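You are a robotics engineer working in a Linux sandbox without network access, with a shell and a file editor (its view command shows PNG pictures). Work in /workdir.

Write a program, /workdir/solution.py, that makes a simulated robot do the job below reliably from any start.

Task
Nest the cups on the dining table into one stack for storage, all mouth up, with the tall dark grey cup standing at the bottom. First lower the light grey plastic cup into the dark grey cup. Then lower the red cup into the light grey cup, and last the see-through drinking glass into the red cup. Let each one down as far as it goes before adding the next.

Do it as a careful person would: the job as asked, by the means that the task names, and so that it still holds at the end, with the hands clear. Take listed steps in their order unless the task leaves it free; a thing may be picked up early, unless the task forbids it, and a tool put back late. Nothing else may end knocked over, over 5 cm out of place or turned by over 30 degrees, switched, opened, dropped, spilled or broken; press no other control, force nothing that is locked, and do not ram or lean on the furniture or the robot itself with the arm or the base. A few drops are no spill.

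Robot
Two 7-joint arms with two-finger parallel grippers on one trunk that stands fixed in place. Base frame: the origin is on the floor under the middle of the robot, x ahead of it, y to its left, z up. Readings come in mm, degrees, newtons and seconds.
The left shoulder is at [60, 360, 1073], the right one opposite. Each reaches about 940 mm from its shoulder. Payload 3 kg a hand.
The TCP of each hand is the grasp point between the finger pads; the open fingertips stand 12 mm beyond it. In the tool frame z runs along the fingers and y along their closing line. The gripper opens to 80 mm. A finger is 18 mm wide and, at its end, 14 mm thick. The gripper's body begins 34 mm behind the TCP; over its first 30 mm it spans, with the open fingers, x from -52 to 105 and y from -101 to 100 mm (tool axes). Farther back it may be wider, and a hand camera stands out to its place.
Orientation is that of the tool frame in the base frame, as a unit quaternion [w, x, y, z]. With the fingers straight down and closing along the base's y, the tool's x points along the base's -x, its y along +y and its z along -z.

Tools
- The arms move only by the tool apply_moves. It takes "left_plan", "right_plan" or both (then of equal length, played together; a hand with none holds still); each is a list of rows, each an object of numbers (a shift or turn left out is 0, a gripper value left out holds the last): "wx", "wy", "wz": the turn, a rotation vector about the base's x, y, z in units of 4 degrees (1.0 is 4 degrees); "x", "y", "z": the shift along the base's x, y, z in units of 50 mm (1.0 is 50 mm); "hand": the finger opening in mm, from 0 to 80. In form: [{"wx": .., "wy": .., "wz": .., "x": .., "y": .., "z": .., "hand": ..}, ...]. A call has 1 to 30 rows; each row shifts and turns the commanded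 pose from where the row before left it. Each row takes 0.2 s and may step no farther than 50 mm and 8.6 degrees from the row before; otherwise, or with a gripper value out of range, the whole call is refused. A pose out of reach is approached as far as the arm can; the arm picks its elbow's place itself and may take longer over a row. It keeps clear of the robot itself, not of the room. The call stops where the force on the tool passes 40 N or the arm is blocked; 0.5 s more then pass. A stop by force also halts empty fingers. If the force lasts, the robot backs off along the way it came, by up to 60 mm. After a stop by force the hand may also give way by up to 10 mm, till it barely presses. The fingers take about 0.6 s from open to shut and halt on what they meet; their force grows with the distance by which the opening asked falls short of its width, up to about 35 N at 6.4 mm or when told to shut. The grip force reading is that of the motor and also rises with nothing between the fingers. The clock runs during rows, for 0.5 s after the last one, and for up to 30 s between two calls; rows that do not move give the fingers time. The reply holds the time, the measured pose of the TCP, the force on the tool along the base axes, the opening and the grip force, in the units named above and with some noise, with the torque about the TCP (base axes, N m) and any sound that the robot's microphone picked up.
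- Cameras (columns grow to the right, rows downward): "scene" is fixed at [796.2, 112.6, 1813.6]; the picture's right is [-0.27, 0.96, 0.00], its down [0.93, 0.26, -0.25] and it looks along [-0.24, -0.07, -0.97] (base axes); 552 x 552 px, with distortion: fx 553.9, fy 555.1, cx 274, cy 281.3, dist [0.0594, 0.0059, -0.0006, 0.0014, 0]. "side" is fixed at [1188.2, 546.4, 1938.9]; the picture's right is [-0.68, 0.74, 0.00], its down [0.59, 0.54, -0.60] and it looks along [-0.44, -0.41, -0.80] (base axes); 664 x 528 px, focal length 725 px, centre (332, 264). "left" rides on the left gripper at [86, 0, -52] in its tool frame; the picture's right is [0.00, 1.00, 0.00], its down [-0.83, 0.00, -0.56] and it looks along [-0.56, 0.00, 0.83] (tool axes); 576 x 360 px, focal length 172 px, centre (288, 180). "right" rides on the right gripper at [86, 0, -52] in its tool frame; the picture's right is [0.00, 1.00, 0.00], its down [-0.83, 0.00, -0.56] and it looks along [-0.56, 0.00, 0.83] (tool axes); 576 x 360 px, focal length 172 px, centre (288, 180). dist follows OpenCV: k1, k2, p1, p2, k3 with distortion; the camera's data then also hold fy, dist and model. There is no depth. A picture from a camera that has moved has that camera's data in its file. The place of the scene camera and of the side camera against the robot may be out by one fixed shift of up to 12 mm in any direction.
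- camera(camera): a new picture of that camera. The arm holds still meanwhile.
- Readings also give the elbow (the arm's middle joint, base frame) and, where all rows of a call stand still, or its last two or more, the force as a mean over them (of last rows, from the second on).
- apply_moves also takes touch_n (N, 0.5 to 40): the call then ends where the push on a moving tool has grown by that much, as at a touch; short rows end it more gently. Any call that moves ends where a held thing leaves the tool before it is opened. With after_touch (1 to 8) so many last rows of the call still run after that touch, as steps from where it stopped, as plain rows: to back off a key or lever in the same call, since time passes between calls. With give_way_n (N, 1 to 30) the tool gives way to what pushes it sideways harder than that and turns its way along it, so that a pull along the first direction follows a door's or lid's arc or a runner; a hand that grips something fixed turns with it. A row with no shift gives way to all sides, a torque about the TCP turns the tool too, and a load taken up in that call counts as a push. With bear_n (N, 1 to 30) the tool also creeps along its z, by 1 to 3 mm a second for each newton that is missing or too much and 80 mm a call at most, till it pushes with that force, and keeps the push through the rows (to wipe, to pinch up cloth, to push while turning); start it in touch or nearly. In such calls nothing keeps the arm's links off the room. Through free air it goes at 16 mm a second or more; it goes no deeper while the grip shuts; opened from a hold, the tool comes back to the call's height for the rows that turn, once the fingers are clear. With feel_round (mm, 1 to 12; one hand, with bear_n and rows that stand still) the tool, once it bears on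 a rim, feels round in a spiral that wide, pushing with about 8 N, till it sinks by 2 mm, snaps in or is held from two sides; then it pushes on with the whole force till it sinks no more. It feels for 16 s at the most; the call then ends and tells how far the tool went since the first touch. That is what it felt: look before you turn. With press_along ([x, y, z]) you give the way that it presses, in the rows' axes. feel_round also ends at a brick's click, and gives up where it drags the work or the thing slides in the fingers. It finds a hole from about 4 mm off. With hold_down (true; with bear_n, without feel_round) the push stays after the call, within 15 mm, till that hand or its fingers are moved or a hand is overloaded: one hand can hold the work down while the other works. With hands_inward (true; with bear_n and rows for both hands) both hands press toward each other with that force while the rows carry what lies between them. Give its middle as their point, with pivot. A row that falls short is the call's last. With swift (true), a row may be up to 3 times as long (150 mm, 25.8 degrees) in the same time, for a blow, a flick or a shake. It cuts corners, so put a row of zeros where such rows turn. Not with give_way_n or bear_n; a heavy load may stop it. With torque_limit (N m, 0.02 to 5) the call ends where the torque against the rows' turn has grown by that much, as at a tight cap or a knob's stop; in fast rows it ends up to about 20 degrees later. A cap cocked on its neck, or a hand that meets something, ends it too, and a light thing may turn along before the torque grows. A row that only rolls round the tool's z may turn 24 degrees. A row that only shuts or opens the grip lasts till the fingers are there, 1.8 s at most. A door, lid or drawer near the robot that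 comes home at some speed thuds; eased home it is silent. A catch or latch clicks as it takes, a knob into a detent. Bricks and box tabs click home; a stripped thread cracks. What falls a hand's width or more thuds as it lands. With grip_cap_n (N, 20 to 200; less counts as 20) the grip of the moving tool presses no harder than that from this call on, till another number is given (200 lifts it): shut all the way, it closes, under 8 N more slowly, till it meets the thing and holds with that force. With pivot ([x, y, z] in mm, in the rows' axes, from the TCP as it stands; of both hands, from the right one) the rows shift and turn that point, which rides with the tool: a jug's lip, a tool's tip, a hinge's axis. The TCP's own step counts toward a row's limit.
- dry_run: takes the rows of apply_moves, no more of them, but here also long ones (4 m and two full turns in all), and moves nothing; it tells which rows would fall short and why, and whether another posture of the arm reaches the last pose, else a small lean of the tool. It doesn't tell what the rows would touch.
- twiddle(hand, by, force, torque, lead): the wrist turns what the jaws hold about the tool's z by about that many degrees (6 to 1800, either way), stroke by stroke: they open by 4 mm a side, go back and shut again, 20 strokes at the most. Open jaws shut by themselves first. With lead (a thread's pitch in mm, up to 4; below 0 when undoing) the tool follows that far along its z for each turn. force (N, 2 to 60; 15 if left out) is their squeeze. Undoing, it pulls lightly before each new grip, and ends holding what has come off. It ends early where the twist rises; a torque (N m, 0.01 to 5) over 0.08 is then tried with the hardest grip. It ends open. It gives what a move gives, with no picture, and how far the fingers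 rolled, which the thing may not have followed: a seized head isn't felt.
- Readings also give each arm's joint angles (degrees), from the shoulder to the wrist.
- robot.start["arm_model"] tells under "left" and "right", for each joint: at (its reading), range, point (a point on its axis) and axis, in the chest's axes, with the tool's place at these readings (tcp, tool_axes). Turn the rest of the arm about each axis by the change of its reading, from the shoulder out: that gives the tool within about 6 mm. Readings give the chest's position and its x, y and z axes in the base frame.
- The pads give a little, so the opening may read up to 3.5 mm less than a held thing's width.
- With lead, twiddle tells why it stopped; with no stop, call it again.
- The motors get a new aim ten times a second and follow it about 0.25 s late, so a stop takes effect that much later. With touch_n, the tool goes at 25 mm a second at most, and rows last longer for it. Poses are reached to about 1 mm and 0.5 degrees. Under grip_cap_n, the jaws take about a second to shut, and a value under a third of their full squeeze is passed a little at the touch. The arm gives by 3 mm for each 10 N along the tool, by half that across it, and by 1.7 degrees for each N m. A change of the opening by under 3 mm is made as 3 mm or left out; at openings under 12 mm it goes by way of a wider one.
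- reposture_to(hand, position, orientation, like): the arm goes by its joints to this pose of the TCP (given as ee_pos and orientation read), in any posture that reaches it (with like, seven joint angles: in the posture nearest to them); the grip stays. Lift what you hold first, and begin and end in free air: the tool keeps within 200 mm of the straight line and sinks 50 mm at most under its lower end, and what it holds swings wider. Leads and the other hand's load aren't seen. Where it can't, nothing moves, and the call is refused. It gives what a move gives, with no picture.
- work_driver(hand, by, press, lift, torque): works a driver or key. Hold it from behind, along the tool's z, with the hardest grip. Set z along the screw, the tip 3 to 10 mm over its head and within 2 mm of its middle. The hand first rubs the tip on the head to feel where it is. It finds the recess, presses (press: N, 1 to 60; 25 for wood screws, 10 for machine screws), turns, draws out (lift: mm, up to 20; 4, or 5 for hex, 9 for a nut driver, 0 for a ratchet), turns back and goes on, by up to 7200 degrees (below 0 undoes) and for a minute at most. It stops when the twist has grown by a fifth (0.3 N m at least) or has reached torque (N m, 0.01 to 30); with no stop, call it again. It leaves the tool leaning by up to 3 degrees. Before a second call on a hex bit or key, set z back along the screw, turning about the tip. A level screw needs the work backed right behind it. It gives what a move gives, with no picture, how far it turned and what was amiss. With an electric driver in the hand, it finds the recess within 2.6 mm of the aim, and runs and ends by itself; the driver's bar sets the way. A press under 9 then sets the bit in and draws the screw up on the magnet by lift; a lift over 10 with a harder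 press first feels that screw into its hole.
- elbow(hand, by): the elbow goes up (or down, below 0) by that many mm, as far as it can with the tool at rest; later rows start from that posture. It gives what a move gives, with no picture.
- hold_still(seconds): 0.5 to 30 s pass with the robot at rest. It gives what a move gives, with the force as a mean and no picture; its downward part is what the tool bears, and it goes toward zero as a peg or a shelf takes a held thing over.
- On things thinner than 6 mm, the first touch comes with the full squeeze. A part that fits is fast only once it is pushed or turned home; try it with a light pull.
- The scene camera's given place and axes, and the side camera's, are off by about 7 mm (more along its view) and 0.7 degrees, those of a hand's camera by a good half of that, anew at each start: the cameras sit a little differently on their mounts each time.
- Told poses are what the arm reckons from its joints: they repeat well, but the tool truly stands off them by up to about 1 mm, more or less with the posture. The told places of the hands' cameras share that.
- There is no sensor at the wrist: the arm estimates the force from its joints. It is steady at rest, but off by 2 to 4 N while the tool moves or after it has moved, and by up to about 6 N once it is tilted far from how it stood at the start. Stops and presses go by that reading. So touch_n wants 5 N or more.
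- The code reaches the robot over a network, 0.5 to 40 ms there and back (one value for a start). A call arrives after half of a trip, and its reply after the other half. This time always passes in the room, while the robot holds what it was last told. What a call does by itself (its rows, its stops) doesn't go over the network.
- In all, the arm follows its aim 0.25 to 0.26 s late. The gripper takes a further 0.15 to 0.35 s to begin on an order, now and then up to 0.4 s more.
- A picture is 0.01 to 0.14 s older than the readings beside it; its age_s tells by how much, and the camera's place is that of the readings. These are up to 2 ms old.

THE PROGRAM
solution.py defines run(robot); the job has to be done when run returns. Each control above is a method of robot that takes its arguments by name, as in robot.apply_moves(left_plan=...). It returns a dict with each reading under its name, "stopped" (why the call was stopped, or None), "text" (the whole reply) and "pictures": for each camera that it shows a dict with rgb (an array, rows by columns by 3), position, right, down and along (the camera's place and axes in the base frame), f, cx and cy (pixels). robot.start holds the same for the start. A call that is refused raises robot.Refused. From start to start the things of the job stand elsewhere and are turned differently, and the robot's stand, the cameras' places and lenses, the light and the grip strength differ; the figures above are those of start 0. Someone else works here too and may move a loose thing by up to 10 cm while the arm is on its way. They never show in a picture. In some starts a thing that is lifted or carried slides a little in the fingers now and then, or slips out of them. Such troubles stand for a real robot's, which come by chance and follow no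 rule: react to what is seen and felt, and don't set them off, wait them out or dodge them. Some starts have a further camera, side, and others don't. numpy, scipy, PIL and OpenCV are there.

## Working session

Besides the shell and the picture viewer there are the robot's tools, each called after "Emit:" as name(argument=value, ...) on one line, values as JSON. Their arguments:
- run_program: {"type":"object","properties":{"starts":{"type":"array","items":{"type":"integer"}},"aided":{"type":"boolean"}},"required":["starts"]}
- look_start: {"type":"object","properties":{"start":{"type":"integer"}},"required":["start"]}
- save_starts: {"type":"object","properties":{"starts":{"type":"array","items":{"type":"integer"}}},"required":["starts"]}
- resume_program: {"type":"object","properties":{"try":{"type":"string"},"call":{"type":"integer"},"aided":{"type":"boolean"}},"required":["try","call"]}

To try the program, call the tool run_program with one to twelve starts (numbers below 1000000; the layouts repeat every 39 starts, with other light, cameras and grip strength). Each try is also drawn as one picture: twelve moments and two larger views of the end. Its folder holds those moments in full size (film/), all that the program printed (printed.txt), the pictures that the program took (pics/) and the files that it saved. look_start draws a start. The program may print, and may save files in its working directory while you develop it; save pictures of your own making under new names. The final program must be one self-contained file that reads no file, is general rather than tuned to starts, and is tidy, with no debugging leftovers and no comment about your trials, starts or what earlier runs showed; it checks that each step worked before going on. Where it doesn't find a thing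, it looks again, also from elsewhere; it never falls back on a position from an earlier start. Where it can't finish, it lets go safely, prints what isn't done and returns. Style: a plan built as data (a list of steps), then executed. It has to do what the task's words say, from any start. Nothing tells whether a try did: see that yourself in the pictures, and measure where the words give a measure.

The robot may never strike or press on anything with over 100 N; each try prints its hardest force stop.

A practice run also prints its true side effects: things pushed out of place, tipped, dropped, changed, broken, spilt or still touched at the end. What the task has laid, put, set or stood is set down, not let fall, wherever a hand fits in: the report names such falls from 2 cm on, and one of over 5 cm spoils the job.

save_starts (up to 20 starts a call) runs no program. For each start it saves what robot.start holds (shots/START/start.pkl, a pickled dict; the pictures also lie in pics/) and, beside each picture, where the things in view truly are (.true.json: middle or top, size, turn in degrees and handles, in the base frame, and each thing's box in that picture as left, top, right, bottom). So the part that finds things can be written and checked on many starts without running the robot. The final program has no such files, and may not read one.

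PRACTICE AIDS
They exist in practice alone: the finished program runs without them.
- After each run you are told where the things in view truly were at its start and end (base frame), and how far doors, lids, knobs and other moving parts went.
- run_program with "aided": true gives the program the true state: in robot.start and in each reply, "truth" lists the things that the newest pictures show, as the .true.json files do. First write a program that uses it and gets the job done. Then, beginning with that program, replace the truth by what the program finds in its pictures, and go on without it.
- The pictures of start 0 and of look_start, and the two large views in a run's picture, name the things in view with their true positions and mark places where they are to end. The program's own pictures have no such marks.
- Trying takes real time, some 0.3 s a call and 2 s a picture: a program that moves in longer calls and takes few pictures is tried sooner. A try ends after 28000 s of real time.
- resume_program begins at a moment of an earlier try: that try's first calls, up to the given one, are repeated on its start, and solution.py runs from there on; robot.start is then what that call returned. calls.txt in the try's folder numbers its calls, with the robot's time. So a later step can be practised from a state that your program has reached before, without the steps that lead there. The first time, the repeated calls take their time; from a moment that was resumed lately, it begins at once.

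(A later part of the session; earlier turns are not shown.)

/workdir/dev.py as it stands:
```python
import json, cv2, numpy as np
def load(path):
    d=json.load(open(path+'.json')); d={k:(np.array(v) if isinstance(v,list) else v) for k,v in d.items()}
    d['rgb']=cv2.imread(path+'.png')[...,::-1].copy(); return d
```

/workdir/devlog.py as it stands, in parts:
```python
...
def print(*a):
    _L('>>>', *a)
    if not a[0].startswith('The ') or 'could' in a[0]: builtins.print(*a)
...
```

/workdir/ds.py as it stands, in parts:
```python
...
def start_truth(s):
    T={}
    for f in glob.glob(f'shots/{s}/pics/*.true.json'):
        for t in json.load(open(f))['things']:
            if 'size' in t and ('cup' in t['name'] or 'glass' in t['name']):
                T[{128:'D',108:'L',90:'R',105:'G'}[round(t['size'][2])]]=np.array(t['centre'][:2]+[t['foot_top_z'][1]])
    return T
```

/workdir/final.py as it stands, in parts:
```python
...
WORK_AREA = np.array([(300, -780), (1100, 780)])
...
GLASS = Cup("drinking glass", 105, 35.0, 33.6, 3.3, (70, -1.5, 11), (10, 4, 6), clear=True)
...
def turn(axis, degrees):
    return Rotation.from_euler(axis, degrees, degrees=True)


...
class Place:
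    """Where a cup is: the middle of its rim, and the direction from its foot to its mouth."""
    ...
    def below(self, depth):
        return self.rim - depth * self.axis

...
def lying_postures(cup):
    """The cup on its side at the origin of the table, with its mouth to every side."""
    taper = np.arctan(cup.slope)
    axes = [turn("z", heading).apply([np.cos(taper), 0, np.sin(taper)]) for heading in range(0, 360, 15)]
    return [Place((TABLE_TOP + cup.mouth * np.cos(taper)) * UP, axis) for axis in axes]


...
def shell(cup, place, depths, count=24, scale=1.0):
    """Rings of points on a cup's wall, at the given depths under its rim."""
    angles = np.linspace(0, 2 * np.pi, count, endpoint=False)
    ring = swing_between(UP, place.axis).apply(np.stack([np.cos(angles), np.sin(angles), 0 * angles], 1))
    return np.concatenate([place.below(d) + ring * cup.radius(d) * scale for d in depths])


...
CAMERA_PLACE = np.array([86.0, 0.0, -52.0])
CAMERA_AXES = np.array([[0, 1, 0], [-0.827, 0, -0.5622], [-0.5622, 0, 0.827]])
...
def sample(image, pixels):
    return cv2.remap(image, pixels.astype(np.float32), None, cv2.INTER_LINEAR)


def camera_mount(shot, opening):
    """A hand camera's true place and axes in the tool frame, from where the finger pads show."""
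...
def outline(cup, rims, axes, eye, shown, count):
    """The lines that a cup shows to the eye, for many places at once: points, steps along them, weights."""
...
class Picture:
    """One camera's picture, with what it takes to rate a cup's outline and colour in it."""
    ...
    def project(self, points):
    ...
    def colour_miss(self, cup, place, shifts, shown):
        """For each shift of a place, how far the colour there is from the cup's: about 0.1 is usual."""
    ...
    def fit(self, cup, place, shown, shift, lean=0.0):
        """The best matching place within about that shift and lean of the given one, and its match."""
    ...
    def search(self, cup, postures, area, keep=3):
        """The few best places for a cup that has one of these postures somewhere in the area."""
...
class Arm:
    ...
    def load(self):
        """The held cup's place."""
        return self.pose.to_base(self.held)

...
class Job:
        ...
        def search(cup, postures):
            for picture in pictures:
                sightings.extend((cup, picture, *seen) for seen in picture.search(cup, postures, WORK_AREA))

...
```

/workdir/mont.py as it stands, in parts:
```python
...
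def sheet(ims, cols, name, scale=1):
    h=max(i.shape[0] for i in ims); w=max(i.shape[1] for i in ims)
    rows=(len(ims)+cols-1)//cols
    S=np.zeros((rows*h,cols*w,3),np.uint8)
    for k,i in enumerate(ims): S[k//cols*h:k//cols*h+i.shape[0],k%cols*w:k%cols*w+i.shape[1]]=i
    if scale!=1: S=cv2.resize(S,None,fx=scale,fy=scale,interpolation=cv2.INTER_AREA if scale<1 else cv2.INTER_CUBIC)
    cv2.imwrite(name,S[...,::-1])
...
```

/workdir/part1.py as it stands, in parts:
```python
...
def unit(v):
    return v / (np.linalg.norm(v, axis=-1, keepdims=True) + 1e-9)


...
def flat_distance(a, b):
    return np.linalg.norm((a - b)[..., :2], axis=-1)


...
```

View /workdir/v/s.png

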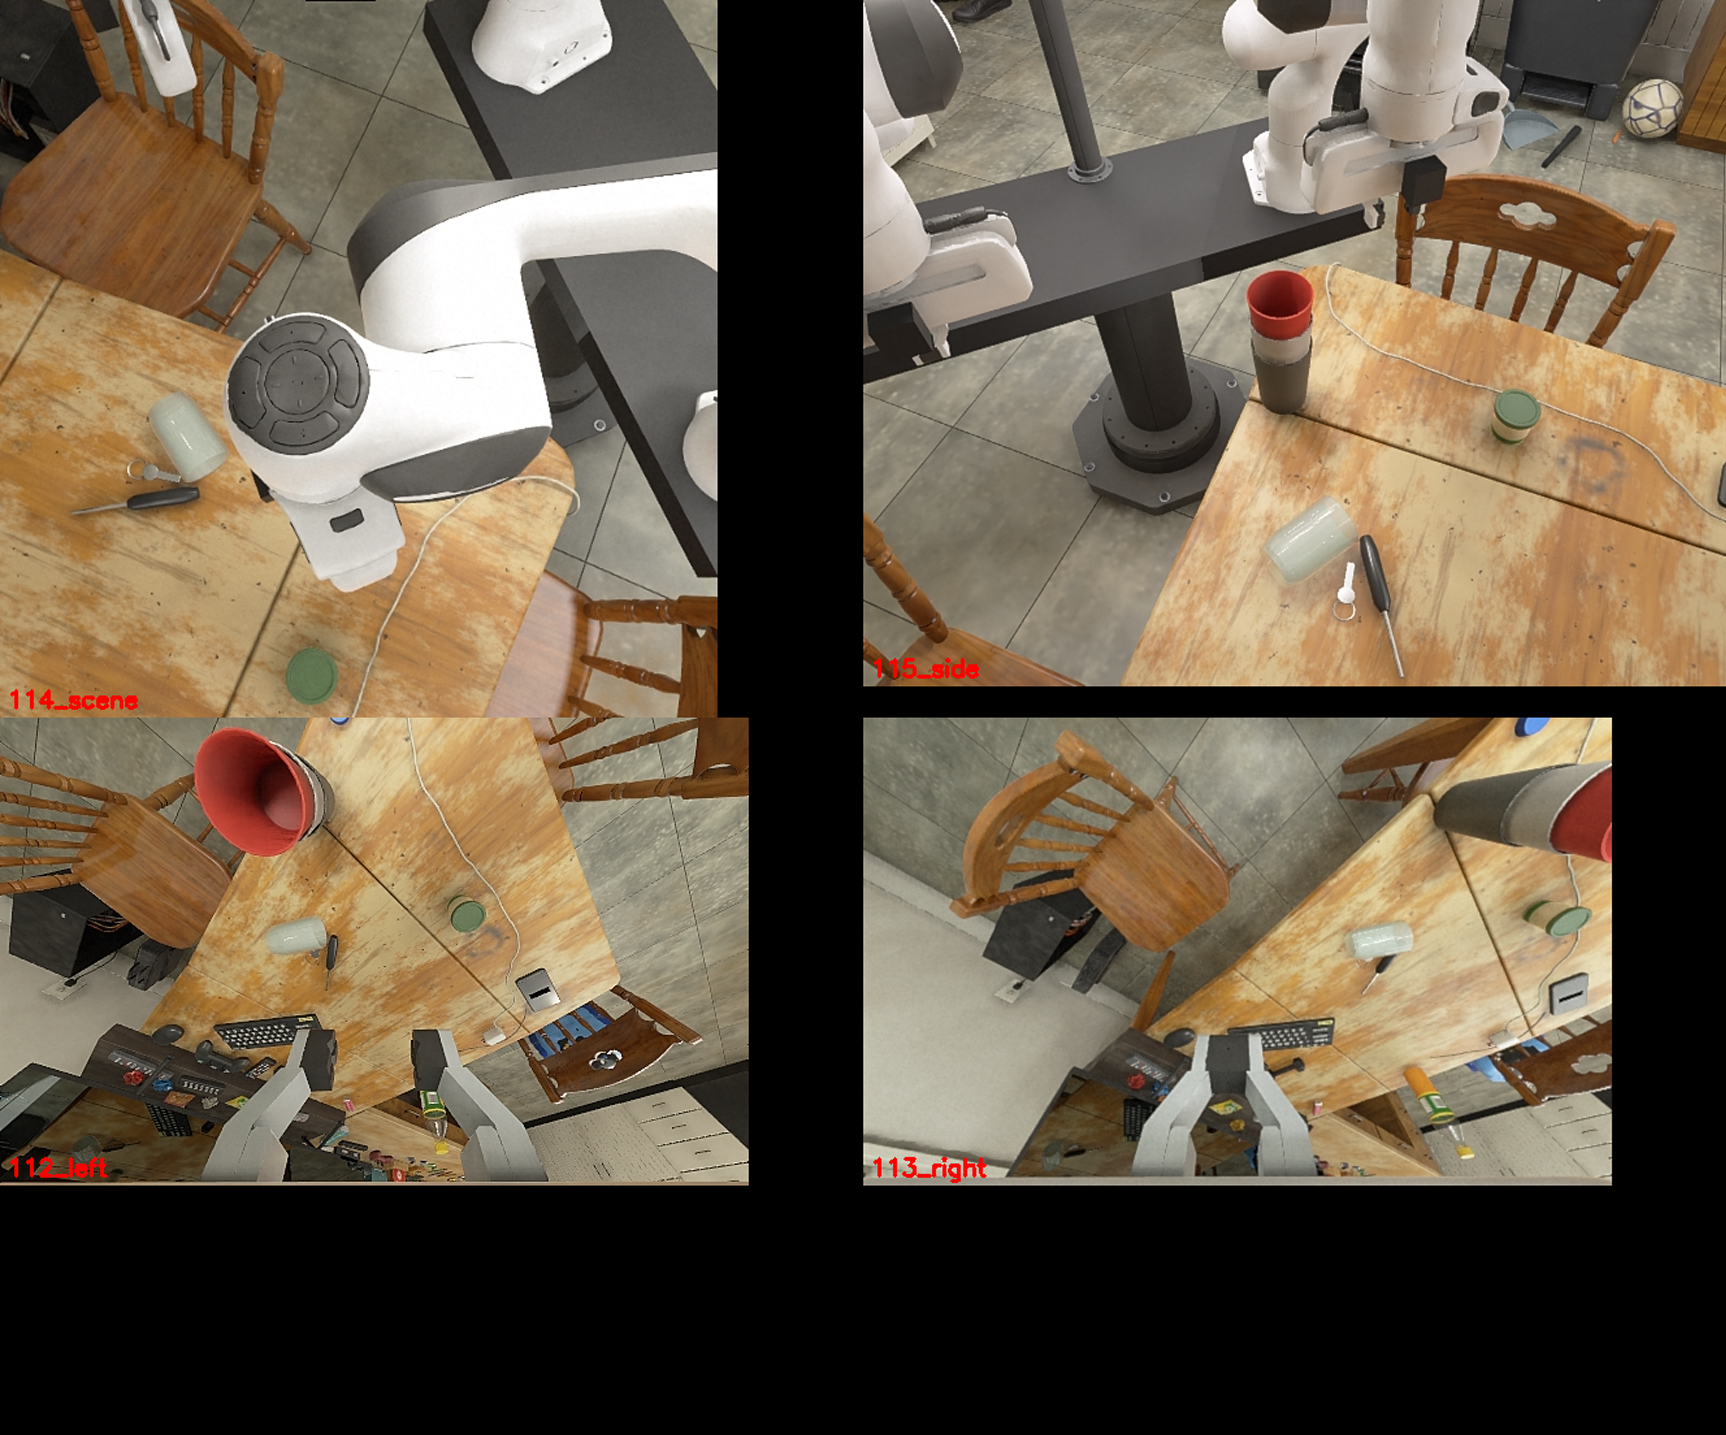

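```bash
cd /workdir && export OMP_NUM_THREADS=1 OPENBLAS_NUM_THREADS=1 && cat runs/007_start3/printed.txt | tail -30 | cut -c1-400; sed -n '60,92p' runs/007_start3/log.txt | cut -c1-220; cat runs/007_start3/pics/112_left.json; cat mont.py
```

```text
Setback: the drinking glass is no longer between the fingers.
Setback: the drinking glass does not show where it was.
Setback: the drinking glass does not show where it was.
Setback: the drinking glass does not show where it was.
Setback: the drinking glass does not show where it was.
Setback: the drinking glass does not show where it was.
Not done: the drinking glass is not in the red cup.
 35   43.7 l seat/let_down/feel [543.2, 156.9, 922.0] [0.6, 2.1, 2.5] 2.9 TOUCH 
 36    look#13 left  L[515, 132, 942]t0 D[515, 132, 888]t0 R[711, 221, 850]t0 G[778, -31, 865]t0
         held P[515.3, 132.6, 940.5]t0.6 bite 21.3
         excess 0.5
 37   45.1 l seat [543.6, 157.1, 921.8] [0.1, 3.0, 6.5] 2.9  
 38   46.2 l seat [544.0, 156.8, 921.8] [0.3, 2.6, 10.2] 2.9  
 39   47.3 l seat [543.8, 156.7, 921.7] [0.7, 4.3, 12.3] 2.9  
 40   48.0 l seat [543.8, 156.8, 921.6] [1.6, 1.7, 8.2] 2.9  
 41   49.6 l let_go/set_fingers [543.7, 156.8, 921.6] [1.0, 1.8, 2.2] 31.7  
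 42   51.1 l let_go/move [543.5, 156.7, 988.9] [1.9, 0.7, -1.9] 31.7  
 43   51.8 l let_go/move [543.5, 156.7, 991.5] [0.9, 0.9, -1.7] 31.7  
 44    look#14 left  L[515, 132, 942]t0 D[515, 132, 888]t0 R[711, 221, 850]t0 G[778, -31, 865]t0
           sc [0.79, 0.18, 0.09]
         follow light grey cup 0.5 P[515.8, 133.0, 940.2]t0.5
>>> The light grey cup is in the dark grey cup.
 45    dry 6 every row is in reach
         choose left side1 pitch0 @[742.0, 244.0, 831.0][-53.0, -6.0, 0.0] stretch 619 0.2s
 46   54.5 l take/approach/travel/move [741.6, 245.0, 1020.2] [1.6, -0.2, -2.1] 31.7  
 47    look#15 left  L[515, 132, 942]t0 D[515, 132, 888]t0 R[711, 221, 850]t0 G[778, -31, 865]t0
           sc [0.75, 0.75, 0.02]
         follow red cup 1.2 P[711.4, 222.3, 850.0]t0.0
           sc [0.73, 0.25, 0.17]
         follow light grey cup 0.4 P[516.0, 133.4, 940.2]t0.0
           sc [0.58, 0.58, 0.31]
         follow drinking glass 0.6 P[776.3, -27.7, 865.0]t0.0
 48   56.6 l take/approach/travel/move [742.5, 244.4, 901.5] [1.2, 0.4, 1.0] 31.7  
 49    look#16 left  L[515, 132, 942]t0 D[515, 132, 888]t0 R[711, 221, 850]t0 G[778, -31, 865]t0
           sc [0.7, 0.02, 0.7]
         follow red cup 1.2 P[711.6, 221.3, 849.4]t0.4
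 50   57.8 l take/approach/travel/move [742.4, 245.0, 870.5] [1.2, 0.4, 0.3] 31.7  
 51    look#17 left  L[515, 132, 942]t0 D[515, 132, 888]t0 R[711, 221, 850]t0 G[778, -31, 865]t0
           sc [0.67, 0.09, 0.67]
         follow red cup 0.9 P[711.4, 221.0, 848.5]t0.3
{"position": [514.1, 230.6, 1201.9], "right": [0.0033, 1.0, 0.0031], "down": [0.8274, -0.0043, 0.5616], "along": [0.5616, 0.0007, -0.8274], "f": 172.2, "cx": 288.0, "cy": 180.0, "age_s": 0.054}import pickle, numpy as np, cv2, sys
def sheet(ims, cols, name, scale=1):
    h=max(i.shape[0] for i in ims); w=max(i.shape[1] for i in ims)
    rows=(len(ims)+cols-1)//cols
    S=np.zeros((rows*h,cols*w,3),np.uint8)
    for k,i in enumerate(ims): S[k//cols*h:k//cols*h+i.shape[0],k%cols*w:k%cols*w+i.shape[1]]=i
    if scale!=1: S=cv2.resize(S,None,fx=scale,fy=scale,interpolation=cv2.INTER_AREA if scale<1 else cv2.INTER_CUBIC)
    cv2.imwrite(name,S[...,::-1])
if __name__=='__main__':
    ims=[]
    for s in [1,3,4,6,9,14,18,21,23,26,28,35]:
        d=pickle.load(open(f'shots/{s}/start.pkl','rb'))
        im=d['pictures']['scene']['rgb'].copy(); cv2.putText(im,str(s),(5,25),0,0.9,(255,0,0),2); ims.append(im)
    sheet(ims,4,'v/scenes.png',0.85)
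    d=pickle.load(open(f'shots/0/start.pkl','rb'))
    sheet([cv2.resize(d['pictures']['side']['rgb'][240:500,180:480],None,fx=4,fy=4,interpolation=cv2.INTER_CUBIC)],1,'v/side0.png')
```

```bash
cd /workdir && grep -n -B8 -A22 "left the tool" runs/007_start24/log.txt | cut -c1-220 | head -80; ls runs/007_start24/pics | grep png | tr '\n' ' '; grep -n -B12 -A12 "left the tool" runs/007_start3/log.txt | cut -c1-220 | head -60
```

```text
122-           sc [0.76, 0.07, -0.01]
123-         follow drinking glass 0.5 P[919.1, -175.7, 865.0]t0.4
124- 68   86.5 r take/approach/travel/move [917.1, -176.1, 885.8] [-0.1, 0.7, 0.8] 80.0  
125- 69    look#23 right  L[485, 162, 940]t0 D[485, 162, 888]t0 R[485, 162, 983]t0 G[919, -175, 865]t0
126-           sc [0.79, 0.05, 0.23]
127-         follow drinking glass 0.5 P[919.5, -175.8, 865.3]t0.5
128- 70   88.5 r take/feel [917.7, -175.5, 855.3] [-0.6, 0.4, 0.3] 80.0  
129- 71   90.3 r take/set_fingers [917.3, -175.6, 856.0] [-1.3, 0.1, -0.9] 68.2  
130: 72   91.9 r rise/move [917.2, -176.1, 966.8] [0.2, 0.6, 0.9] 5.1 stopped in row 5 (right hand): the held thing left the tool; the commanded pose is now the measured one 
131->>> Setback: the drinking glass is no longer between the fingers.
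132- 73   98.4 r survey/pictures_from_next_lookout/park/travel/move [484.3, -451.3, 1150.0] [-0.5, 1.4, -0.1] 0.0  
133- 74  100.7 r survey/pictures_from_next_lookout/park/travel/move [420.7, -529.0, 1181.5] [0.5, 1.4, -0.5] 0.0  
134- 75  103.4 l survey/pictures_from_next_lookout/travel/move [600.3, 230.0, 1149.7] [0.3, -1.3, 0.1] 31.8  
135- 76  106.3 r survey/pictures_from_next_lookout/travel/move [599.8, -229.9, 1150.0] [0.5, 1.2, 1.3] 0.0  
136- 77    look#24 left  L[485, 162, 940]t0 D[485, 162, 888]t0 R[485, 162, 983]t0 G[943, -82, 846]t89
137- 78    look#25 right  L[485, 162, 940]t0 D[485, 162, 888]t0 R[485, 162, 983]t0 G[943, -82, 846]t89
138- 79    look#26 scene  L[485, 162, 940]t0 D[485, 162, 888]t0 R[485, 162, 983]t0 G[943, -82, 846]t89
139- 80    look#27 side  L[485, 162, 940]t0 D[485, 162, 888]t0 R[485, 162, 983]t0 G[943, -82, 846]t89
140-         survey {'red ': 'P[487.1, 161.8, 982.4]t0.0', 'drin': 'P[956.8, -31.0, 795.0]t89.2h80'} 17.0s
141-         choose None 0.1s
142->>> Setback: no arm can get hold of the drinking glass.
143- 81  126.2 r survey/pictures_from_next_lookout/park/travel/move [419.5, -530.6, 1179.6] [0.3, 0.4, 0.4] 0.0  
144- 82  129.1 l survey/pictures_from_next_lookout/park/travel/move [419.6, 529.7, 1180.5] [0.7, -0.9, 0.1] 31.8  
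145- 83  131.8 l survey/pictures_from_next_lookout/travel/move [419.8, 200.9, 1169.8] [1.5, -1.6, -0.1] 31.8  
146- 84  134.5 r survey/pictures_from_next_lookout/travel/move [420.4, -199.8, 1169.5] [-0.8, 1.4, 0.4] 0.0  
147- 85    look#28 left  L[485, 162, 940]t0 D[485, 162, 888]t0 R[485, 162, 983]t0 G[943, -82, 846]t89
148- 86    look#29 right  L[485, 162, 940]t0 D[485, 162, 888]t0 R[485, 162, 983]t0 G[943, -82, 846]t89
149- 87    look#30 scene  L[485, 162, 940]t0 D[485, 162, 888]t0 R[485, 162, 983]t0 G[943, -82, 846]t89
150- 88    look#31 side  L[485, 162, 940]t0 D[485, 162, 888]t0 R[485, 162, 983]t0 G[943, -82, 846]t89
151-         survey {'red ': 'P[487.4, 162.2, 982.4]t0.0', 'drin': 'P[972.0, -14.7, 795.0]t89.2h79'} 9.8s
152-         choose None 0.1s
000_left.png 000_right.png 000_scene.png 000_side.png 001_left.png 002_right.png 003_scene.png 004_side.png 011_left.png 013_left.png 015_left.png 020_left.png 024_left.png 026_left.png 032_left.png 039_left.png 043_left.png 045_left.png 047_left.png 052_left.png 056_left.png 058_left.png 064_left.png 071_left.png 078_right.png 080_right.png 083_right.png 094_left.png 095_right.png 096_scene.png 097_side.png 104_left.png 105_right.png 106_scene.png 107_side.png 113_left.png 114_right.png 115_scene.png 116_side.png 122_left.png 123_right.png 124_scene.png 125_side.png 129_left.png 130_right.png 131_scene.png 132_side.png 140-           sc [0.15, -0.09, 0.12]
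141-         follow red cup None P[516.6, 133.3, 981.4]t1.5
142- 82  101.0 r take/approach/travel/move [775.8, -30.6, 916.2] [-0.2, 0.4, -1.7] 80.0  
143- 83    look#25 right  L[516, 133, 939]t0 D[516, 134, 888]t0 R[516, 133, 982]t1 G[778, -31, 865]t0
144-           sc [0.67, 0.19, 0.23]
145-         follow drinking glass 1.2 P[777.5, -31.1, 864.6]t0.6
146- 84  102.2 r take/approach/travel/move [776.1, -31.0, 886.6] [0.0, 0.2, -0.8] 80.0  
147- 85    look#26 right  L[516, 133, 939]t0 D[516, 134, 888]t0 R[516, 133, 982]t1 G[778, -31, 865]t0
148-           sc [0.7, 0.18, 0.15]
149-         follow drinking glass 0.6 P[777.5, -31.6, 864.9]t0.4
150- 86  104.5 r take/feel [776.7, -31.7, 848.6] [0.8, -0.3, -0.6] 80.0  
151- 87  106.2 r take/set_fingers [776.7, -31.7, 848.7] [0.4, 0.0, -0.6] 68.4  
152: 88  107.6 r rise/move [776.6, -32.0, 949.8] [0.8, 0.9, -1.1] 20.5 stopped in row 5 (right hand): the held thing left the tool; the commanded pose is now the measured one 
153->>> Setback: the drinking glass is no longer between the fingers.
154- 89  114.1 r survey/pictures_from_next_lookout/park/travel/move [435.6, -493.5, 1168.8] [0.6, 0.6, -0.9] 0.0  
155- 90  115.4 r survey/pictures_from_next_lookout/park/travel/move [419.2, -528.9, 1179.0] [1.0, 0.0, -0.3] 0.0  
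156- 91  118.2 l survey/pictures_from_next_lookout/travel/move [600.2, 229.9, 1150.1] [0.6, 1.1, -0.3] 32.3  
157- 92  121.0 r survey/pictures_from_next_lookout/travel/move [600.1, -230.5, 1149.7] [0.5, 1.3, 0.1] 0.0  
158- 93    look#27 left  L[516, 133, 939]t0 D[516, 134, 888]t0 R[516, 133, 982]t1 G[753, 67, 846]t89
159- 94    look#28 right  L[516, 133, 939]t0 D[516, 134, 888]t0 R[516, 133, 982]t1 G[753, 67, 846]t89
160- 95    look#29 scene  L[516, 133, 939]t0 D[516, 134, 888]t0 R[516, 133, 982]t1 G[753, 67, 846]t89
161- 96    look#30 side  L[516, 133, 939]t0 D[516, 134, 888]t0 R[516, 133, 982]t1 G[753, 67, 846]t89
162- 97  134.1 l survey/pictures_from_next_lookout/park/travel/move [420.3, 529.6, 1180.3] [1.4, -1.7, 0.5] 32.3  
163- 98  136.8 r survey/pictures_from_next_lookout/park/travel/move [420.0, -529.6, 1180.7] [-0.1, 0.4, -0.8] 0.0  
164- 99  139.6 l survey/pictures_from_next_lookout/travel/move [420.0, 199.9, 1170.0] [2.1, 0.1, -0.7] 32.3  
```

```bash
cd /workdir && export OMP_NUM_THREADS=1 OPENBLAS_NUM_THREADS=1 && cat > t9.py <<'EOF'
import sys, glob, time
from final import *
from dev import load
from mont import sheet
def pics(run, names):
    out=[]
    mounts={s:camera_mount(load(f'{run}/pics/000_{s}'),80) for s in ('left','right')}
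    for n in names:
        f=glob.glob(f'{run}/pics/{n:03d}_*.png')[0][:-4]; shot=load(f); cam=f.split('_')[-1]
        if cam in mounts:
            A=np.array([shot['right'],shot['down'],shot['along']]); R=Rotation.from_matrix(A.T@CAMERA_AXES); at=shot['position']-R.apply(CAMERA_PLACE)
            p=Picture(shot,at+R.apply(mounts[cam][0]),R.apply(mounts[cam][1]))
        else: p=Picture(shot)
        p.name=f.split('/')[-1]; out.append(p)
    return out
def crop(p,cup,place,half=50,z=5,draw=True):
    c=p.project(place.below(cup.height/2)); x0,y0=int(c[0]-half),int(c[1]-half)
    im=cv2.copyMakeBorder(p.shot['rgb'],400,400,400,400,0)[y0+400:y0+400+2*half,x0+400:x0+400+2*half]
    if im.shape[:2]!=(2*half,2*half): im=np.zeros((2*half,2*half,3),np.uint8)
    im=cv2.resize(im,None,fx=z,fy=z,interpolation=cv2.INTER_CUBIC)
    if draw:
        pts,_,w=outline(cup,place.rim[None],place.axis[None],p.eye,cup.height,48)
        for q,ww in zip(p.project(pts[0]),w[0,:,0]):
            if ww>0.2: cv2.circle(im,(int((q[0]-x0+.5)*z),int((q[1]-y0+.5)*z)),1,(255,0,0),-1)
    return im
if __name__=='__main__':
    ims=[]
    for run,names,c,h in (('runs/007_start3',[112,113,114,115],(753,67,794),10),('runs/007_start24',[94,95,96,97],(943,-82,794),80)):
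        for p in pics(run,names):
            best=None
            for hh in range(0,360,20):
                ax=turn('z',hh).apply([1,0,0.012]); pl=Place(np.array(c)+52*ax,ax)
                pl,m=p.fit(GLASS,pl,105,(4,4,0),(0,0,6))
                if best is None or m>best[0]: best=(m,pl)
            m,pl=best
            px=p.project(shell(GLASS, pl, np.array([0, 0.35, 0.7]) * 105, 7, 0.7))[None]; lab=sample(p.lab,px)[0]
            print(p.name,round(m,2),pl.rim.round(),round(np.degrees(np.arctan2(pl.axis[1],pl.axis[0]))),p.colour_miss(GLASS,pl,np.zeros((1,3)),105).round(2),lab.mean(0).round(),lab.std(0).round(),
              [(round(s,2),q.rim.round().tolist()) for s,q in p.search(GLASS,lying_postures(GLASS),WORK_AREA)])
            ims.append(crop(p,GLASS,pl,45 if not p.exact else 30,4 if not p.exact else 6))
    sheet(ims,4,'v/s.png')
EOF
python3 t9.py
```

```text
112_left 0.61 [738. 121. 795.] 104 [0.02] [72. -4. 10.] [4. 1. 1.] [(np.float64(0.38), [538.0, 752.0, 795.0]), (np.float64(0.39), [514.0, 773.0, 795.0]), (np.float64(0.33), [516.0, 688.0, 795.0])]
113_right 0.59 [746. 120. 795.] 104 [0.09] [82. -5.  7.] [3. 1. 3.] [(np.float64(0.39), [907.0, -760.0, 795.0]), (np.float64(0.34), [1072.0, -28.0, 795.0]), (np.float64(0.34), [1082.0, -385.0, 795.0])]
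114_scene 0.58 [735. 123. 795.] 104 [0.02] [72. -4.  9.] [4. 1. 1.] [(np.float64(0.57), [735.0, 123.0, 795.0]), (np.float64(0.34), [762.0, 25.0, 795.0]), (np.float64(0.38), [306.0, 382.0, 795.0])]
115_side 0.47 [744. 132. 795.] 103 [0.07] [79. -2. 10.] [7. 2. 3.] [(np.float64(0.47), [475.0, -430.0, 795.0]), (np.float64(0.45), [629.0, 659.0, 795.0]), (np.float64(0.56), [328.0, -69.0, 795.0])]
094_left 0.65 [958. -32. 795.] 79 [0.06] [70. -5.  5.] [6. 1. 2.] [(np.float64(0.48), [969.0, -27.0, 795.0]), (np.float64(0.45), [442.0, 649.0, 795.0]), (np.float64(0.4), [917.0, -132.0, 795.0])]
095_right 0.56 [956. -31. 795.] 80 [0.02] [65. -4.  6.] [3. 1. 2.] [(np.float64(0.54), [956.0, -31.0, 795.0]), (np.float64(0.54), [446.0, 173.0, 795.0]), (np.float64(0.54), [939.0, -135.0, 795.0])]
096_scene 0.72 [973. -15. 795.] 78 [0.03] [69. -4.  7.] [7. 2. 4.] [(np.float64(0.58), [946.0, -118.0, 795.0]), (np.float64(0.69), [972.0, -15.0, 795.0]), (np.float64(0.44), [475.0, 742.0, 795.0])]
097_side 0.53 [966. -44. 795.] 74 [0.01] [60. -2.  8.] [10.  4.  9.] [(np.float64(0.52), [966.0, -44.0, 795.0]), (np.float64(0.49), [928.0, -152.0, 795.0]), (np.float64(0.34), [911.0, -172.0, 795.0])]
```

View /workdir/v/s.png

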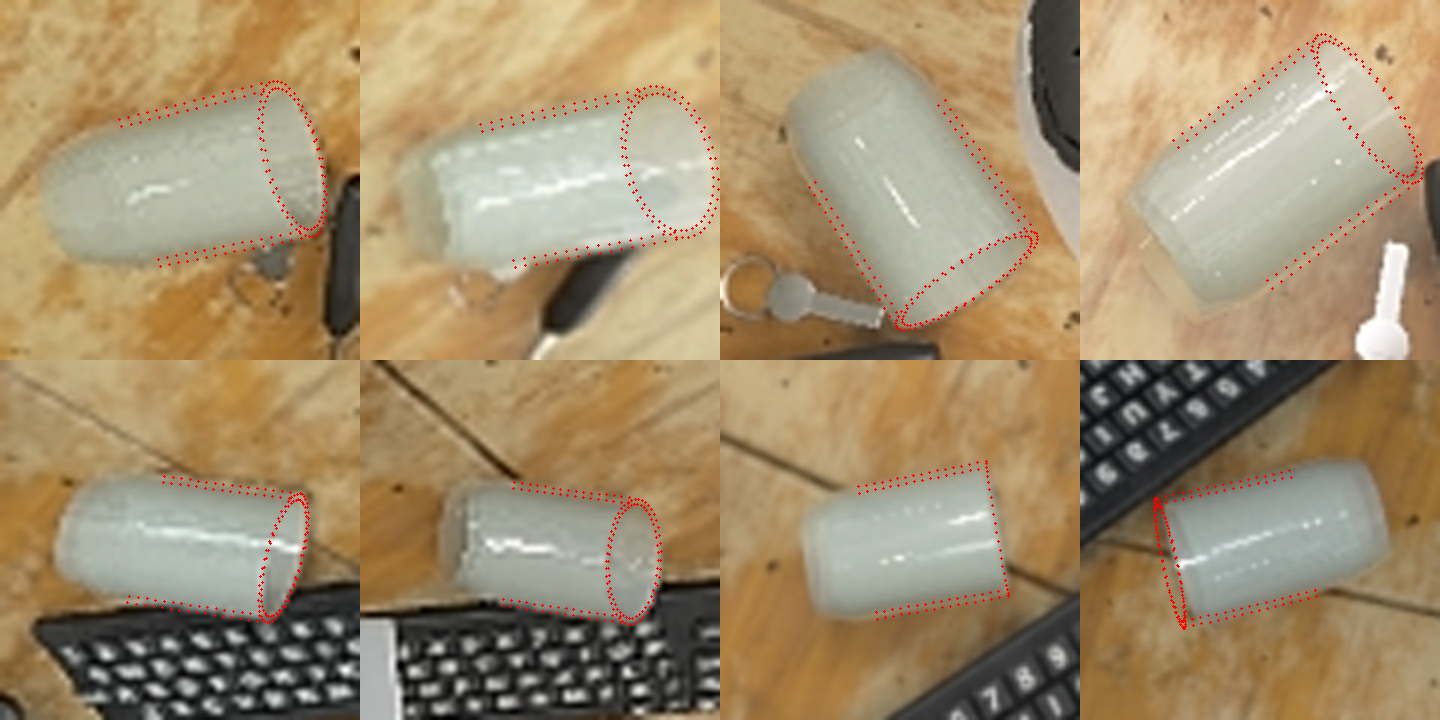

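```bash
cd /workdir && cat ds.py t8.py | head -90; ls runs/004_start24/pics | grep png | tr '\n' ' '; tail -30 runs/004_start24/printed.txt | cut -c1-200
```

```text
import re,glob,pickle,json,numpy as np
from dev import load
def run_pics(d):
    """pictures of an exploratory run with truth and tool state"""
    files=[f[:-4] for f in sorted(glob.glob(d+'/pics/*.png')) if '/000_' not in f]
    out=[]; last=None; i=0
    for l in open(d+'/log.txt'):
        w=l.split()
        if len(w)>3 and w[1] in('l','r'):
            f=re.findall(r'\[[^\]]*\]',l); last=dict(tag=w[2],tcp=np.array(eval(f[0])),op=float(l.split(']')[2].split()[0]))
        if w and w[0]=='look':
            cur={m[0]:(np.array(eval(m[1]),float),int(m[2])) for m in re.findall(r'([LDRG])(\[[^\]]*\])t(\d+)',l)}
            assert files[i].endswith(w[1]); out.append(dict(last,file=files[i],cam=w[1],truth=cur)); i+=1
    return out
def start_truth(s):
    T={}
    for f in glob.glob(f'shots/{s}/pics/*.true.json'):
        for t in json.load(open(f))['things']:
            if 'size' in t and ('cup' in t['name'] or 'glass' in t['name']):
                T[{128:'D',108:'L',90:'R',105:'G'}[round(t['size'][2])]]=np.array(t['centre'][:2]+[t['foot_top_z'][1]])
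    return T
import pickle, numpy as np, collections
from dev import load
from final import *
D=pickle.load(open('data005.pkl','rb'))
cups=dict(D=DARK,L=LIGHT,R=RED,G=GLASS); PR=dict(D=128,L=52,R=42,G=49)
np.set_printoptions(suppress=True,linewidth=200,precision=2)
res=collections.defaultdict(list)
for d in D:
    if d['cam']=='scene' or d['tag'] not in('carry','away'): continue
    T=d['truth']; k=min(T,key=lambda k:np.linalg.norm(T[k][0]-d['tcp']))
    axes=CAMERA_AXES@d['R'].T
    pic=Picture(load(d['file']),d['tcp']+d['R']@CAMERA_PLACE+d['shift'][:3]@axes,turn('z',d['shift'][3]).as_matrix()@axes)
    for box in corners(finger_boxes(d['op'])): pic.cover(d['tcp']+box@d['R'].T)
    if d['tag']=='carry':
        if k!='G': pic.cover(shell(cups[k],Place(T[k][0],UP),(0,cups[k].height),scale=1.03))
        k='DLRG'['DLRG'.index(k)-1]
    c=cups[k]; p=Place(T[k][0],UP)
    q,m=pic.fit(c,p,PR[k],(3,3,0))
    px=pic.project(shell(c,q,np.array([0,.35,.7])*PR[k],7,.7)[None]); v=sample(pic.open,px)[0]>.5; lab=sample(pic.lab,px)[0][v]
    res[d['tag'],k].append(np.r_[np.degrees(np.arcsin(d['R'][2,0])),m,np.linalg.norm(q.rim-p.rim),v.mean(),lab.mean(0)+lab.std(0)*(1.2,0,0)])
for k in sorted(res):
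    if k[0]=='away' and k[1]!='G': continue
    print(k); print(np.array(sorted(res[k],key=lambda r:r[0])))
000_left.png 000_right.png 000_scene.png 000_side.png 006_left.png 009_left.png 013_left.png 016_left.png 018_scene.png 021_left.png 024_left.png 026_left.png 031_left.png 033_left.png 036_scene.png 039_left.png 041_left.png 046_left.png 048_left.png 051_scene.png        look scene  L[593, 244, 851]t86 D[486, 161, 888]t0 R[697, 330, 850]t0 G[919, -175, 865]t0
   choice 0.8 ('left', -15, 0, 1) 37 447 468 397 every row is in reach
  21.2 l high [591.7, 282.9, 958.2] [0.3, -1.6, 0.5] 32.0 0.2   L[590, 243, 851]t86 D[486, 161, 888]t0 R[697, 330, 850]t0 G[919, -175, 865]t0 
       look left  L[590, 243, 851]t86 D[486, 161, 888]t0 R[697, 330, 850]t0 G[919, -175, 865]t0
   choice 0.8 ('left', -15, 0, 1) 34 444 465 397 every row is in reach
  22.4 l high [588.2, 281.7, 957.8] [0.8, -1.2, -0.1] 32.0 0.1   L[590, 243, 851]t86 D[486, 161, 888]t0 R[697, 330, 850]t0 G[919, -175, 865]t0 
       look left  L[590, 243, 851]t86 D[486, 161, 888]t0 R[697, 330, 850]t0 G[919, -175, 865]t0
  23.6 l hover [587.8, 281.9, 889.8] [0.8, -0.6, -0.3] 32.0 0.0   L[590, 243, 851]t86 D[486, 161, 888]t0 R[697, 330, 850]t0 G[919, -175, 865]t0 
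       look left  L[590, 243, 851]t86 D[486, 161, 888]t0 R[697, 330, 850]t0 G[919, -175, 865]t0
  26.2 l down [588.7, 282.3, 846.9] [0.7, -0.5, 1.2] 32.0 0.0 stopped in row 6 (left hand): the force on the tool changed by as much as was asked; the commanded pose now lies on the row's line, as far
  27.3 l shut [588.4, 281.9, 847.5] [0.8, 0.0, 3.4] 0.0 24.5   L[584, 244, 852]t86 D[486, 161, 888]t0 R[697, 330, 850]t0 G[919, -175, 865]t0 
  28.2 l lift20 [587.9, 281.6, 858.8] [0.0, -0.2, 0.6] 0.0 24.5   L[576, 238, 851]t86 D[486, 161, 888]t0 R[697, 330, 850]t0 G[919, -175, 865]t0 
       look left  L[576, 238, 851]t86 D[486, 161, 888]t0 R[697, 330, 850]t0 G[919, -175, 865]t0
  30.1 l lift [588.5, 281.5, 1009.5] [0.6, -1.1, 0.2] 0.0 24.1   L[577, 240, 851]t86 D[486, 161, 888]t0 R[697, 330, 850]t0 G[919, -175, 865]t0 
       look left  L[577, 240, 851]t86 D[486, 161, 888]t0 R[697, 330, 850]t0 G[919, -175, 865]t0
  31.3 l  [588.8, 282.0, 1009.2] [0.4, -0.1, -0.1] 32.0 0.1   L[578, 240, 851]t86 D[486, 161, 888]t0 R[697, 330, 850]t0 G[919, -175, 865]t0 
       look scene  L[578, 240, 851]t86 D[486, 161, 888]t0 R[697, 330, 850]t0 G[919, -175, 865]t0
   choice 1.7 ('left', -15, -10, 1) 27 469 493 436 every row is in reach
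  32.7 l high [576.1, 278.1, 957.9] [1.2, -0.6, 0.4] 32.0 0.1   L[578, 240, 851]t86 D[486, 161, 888]t0 R[697, 330, 850]t0 G[919, -175, 865]t0 
       look left  L[578, 240, 851]t86 D[486, 161, 888]t0 R[697, 330, 850]t0 G[919, -175, 865]t0
  33.9 l hover [576.9, 278.9, 889.0] [0.8, -0.2, 0.5] 32.0 0.0   L[578, 240, 851]t86 D[486, 161, 888]t0 R[697, 330, 850]t0 G[919, -175, 865]t0 
       look left  L[578, 240, 851]t86 D[486, 161, 888]t0 R[697, 330, 850]t0 G[919, -175, 865]t0
  36.5 l down [577.4, 278.9, 846.1] [0.7, -0.1, 1.9] 32.0 0.1 stopped in row 6 (left hand): the force on the tool changed by as much as was asked; the commanded pose now lies on the row's line, as far
  37.8 l shut [577.3, 278.8, 846.1] [0.1, -0.5, 1.0] 0.0 23.9   L[571, 240, 851]t86 D[486, 161, 888]t0 R[697, 330, 850]t0 G[919, -175, 865]t0 
  38.7 l lift20 [576.6, 279.1, 858.9] [0.4, -0.6, 0.5] 0.0 24.7   L[571, 241, 851]t86 D[486, 161, 888]t0 R[697, 330, 850]t0 G[919, -175, 865]t0 
       look left  L[572, 241, 851]t86 D[486, 161, 888]t0 R[697, 330, 850]t0 G[919, -175, 865]t0
  40.7 l lift [576.5, 279.5, 1008.5] [-0.4, -1.2, 0.4] 0.0 24.6   L[572, 242, 851]t86 D[486, 161, 888]t0 R[697, 330, 850]t0 G[919, -175, 865]t0 
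       look left  L[572, 242, 851]t86 D[486, 161, 888]t0 R[697, 330, 850]t0 G[919, -175, 865]t0
  41.8 l  [576.5, 279.4, 1008.4] [-0.3, -1.2, 0.7] 32.0 0.0   L[572, 242, 851]t86 D[486, 161, 888]t0 R[697, 330, 850]t0 G[919, -175, 865]t0 
       look scene  L[572, 242, 851]t86 D[486, 161, 888]t0 R[697, 330, 850]t0 G[919, -175, 865]t0
```

```bash
cd /workdir && export OMP_NUM_THREADS=1 OPENBLAS_NUM_THREADS=1 && cat > t10.py <<'EOF'
from t9 import *
from ds import start_truth
import pickle
# foot ring of the glass
res={}
for run,names,c,h in (('runs/007_start3',[112,113,114,115,122,123],(753,67,794),104),('runs/007_start24',[94,95,96,97,104,105],(943,-82,794),80)):
    for p in pics(run,names):
        ax=turn('z',h).apply([1,0,0.012]); pl=Place(np.array(c)+52*ax,ax)
        pl,m=p.fit(GLASS,pl,105,(9,9,0),(0,0,4))
        if m<0.45: continue
        s=p.eye-pl.rim; above=s@pl.axis; front=unit(s-above*pl.axis); side=np.cross(pl.axis,front)
        for r in range(22,36):
          for d in (99,101,103,105,107):
            a=np.linspace(-1.3,1.3,20)[:,None]+(np.pi if above<-105 else 0)
            out=np.cos(a)*front+np.sin(a)*side; pts=pl.below(d)+r*out; px=p.project(pts); st=unit(p.project(pts+0.1*np.cross(pl.axis,out))-px); u,v=st.T
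            e=sample(p.edges[0],px[None])[0]; res.setdefault((r,d),[]).append((e[:,0]*(u*u-v*v)+e[:,1]*2*u*v).mean())
for d in (99,101,103,105,107): print(d,[round(float(np.mean(res[r,d])),2) for r in range(22,36)])
# distances and wood colour
D=[];B=[]
for k in range(39):
    T=start_truth(k); D.append([min(flat_distance(T[n],np.array([60,s*360,0])) for s in(1,-1)) for n in 'DLRG'])
    st=pickle.load(open(f'shots/{k}/start.pkl','rb'))
    for cam,shot in st['pictures'].items():
        p=Picture(shot)
        for n in 'DLRG':
            a=np.linspace(0,2*np.pi,12,endpoint=False); pts=np.c_[T[n][0]+85*np.cos(a),T[n][1]+85*np.sin(a),760+0*a]
            px=p.project(pts)[None]; vis=sample(p.open,px)[0]>0.9
            if vis.sum()>8: lab=sample(p.lab,px)[0][vis]; B.append((np.percentile(lab[:,2],70),np.median(lab[:,0]),np.median(lab[:,1]),k,cam,n))
D=np.array(D); print(np.sort(D,0).T.round().astype(int))
b=np.array([x[:3] for x in B]); print(np.percentile(b,[1,5,10,25,50,90],axis=0).round())
print([ (round(float(x[0])),)+x[3:] for x in sorted(B)[:25]])
EOF
python3 t10.py
```

```text
99 [0.27, 0.27, 0.27, 0.27, 0.28, 0.28, 0.28, 0.27, 0.27, 0.25, 0.24, 0.24, 0.24, 0.23]
101 [0.26, 0.26, 0.27, 0.29, 0.3, 0.31, 0.32, 0.33, 0.32, 0.32, 0.32, 0.32, 0.32, 0.31]
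103 [0.31, 0.34, 0.37, 0.4, 0.42, 0.44, 0.46, 0.47, 0.46, 0.45, 0.44, 0.41, 0.38, 0.35]
105 [0.47, 0.51, 0.54, 0.57, 0.58, 0.59, 0.57, 0.55, 0.5, 0.45, 0.4, 0.35, 0.31, 0.27]
107 [0.57, 0.58, 0.59, 0.58, 0.56, 0.52, 0.47, 0.42, 0.37, 0.31, 0.27, 0.23, 0.19, 0.16]
[[372 398 443 456 456 463 470 470 470 470 471 489 489 489 489 504 509 515
  516 517 517 517 517 520 529 534 535 538 544 559 561 565 565 581 581 585
  587 589 623]
 [387 442 593 594 612 616 619 624 627 628 634 635 638 644 649 652 656 662
  668 668 669 674 675 679 681 681 690 701 701 707 708 721 731 736 739 740
  742 747 767]
 [550 560 588 601 618 625 626 630 631 632 633 634 638 638 640 645 651 652
  654 666 679 682 682 684 684 686 693 698 706 707 711 721 722 722 729 730
  753 757 761]
 [470 471 716 716 726 742 752 761 762 763 769 771 777 785 790 792 792 793
  793 795 796 796 796 811 811 813 814 823 829 829 835 843 846 859 864 869
  869 875 879]]
[[15. 40. -1.]
 [20. 46. -0.]
 [21. 49.  0.]
 [25. 55.  2.]
 [28. 60.  4.]
 [33. 70.  8.]]
[(6, 24, 'side', 'D'), (8, 20, 'side', 'D'), (13, 25, 'side', 'D'), (13, 4, 'side', 'D'), (14, 32, 'scene', 'D'), (14, 33, 'left', 'G'), (15, 13, 'left', 'G'), (15, 22, 'right', 'R'), (15, 21, 'left', 'L'), (16, 10, 'side', 'D'), (16, 4, 'side', 'R'), (17, 32, 'side', 'D'), (17, 10, 'scene', 'R'), (17, 10, 'right', 'R'), (17, 35, 'side', 'D'), (17, 10, 'scene', 'D'), (17, 13, 'side', 'D'), (18, 35, 'side', 'R'), (18, 21, 'right', 'D'), (18, 9, 'right', 'D'), (19, 2, 'side', 'D'), (19, 22, 'side', 'G'), (19, 3, 'side', 'D'), (19, 10, 'side', 'G'), (19, 30, 'left', 'G')]
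```

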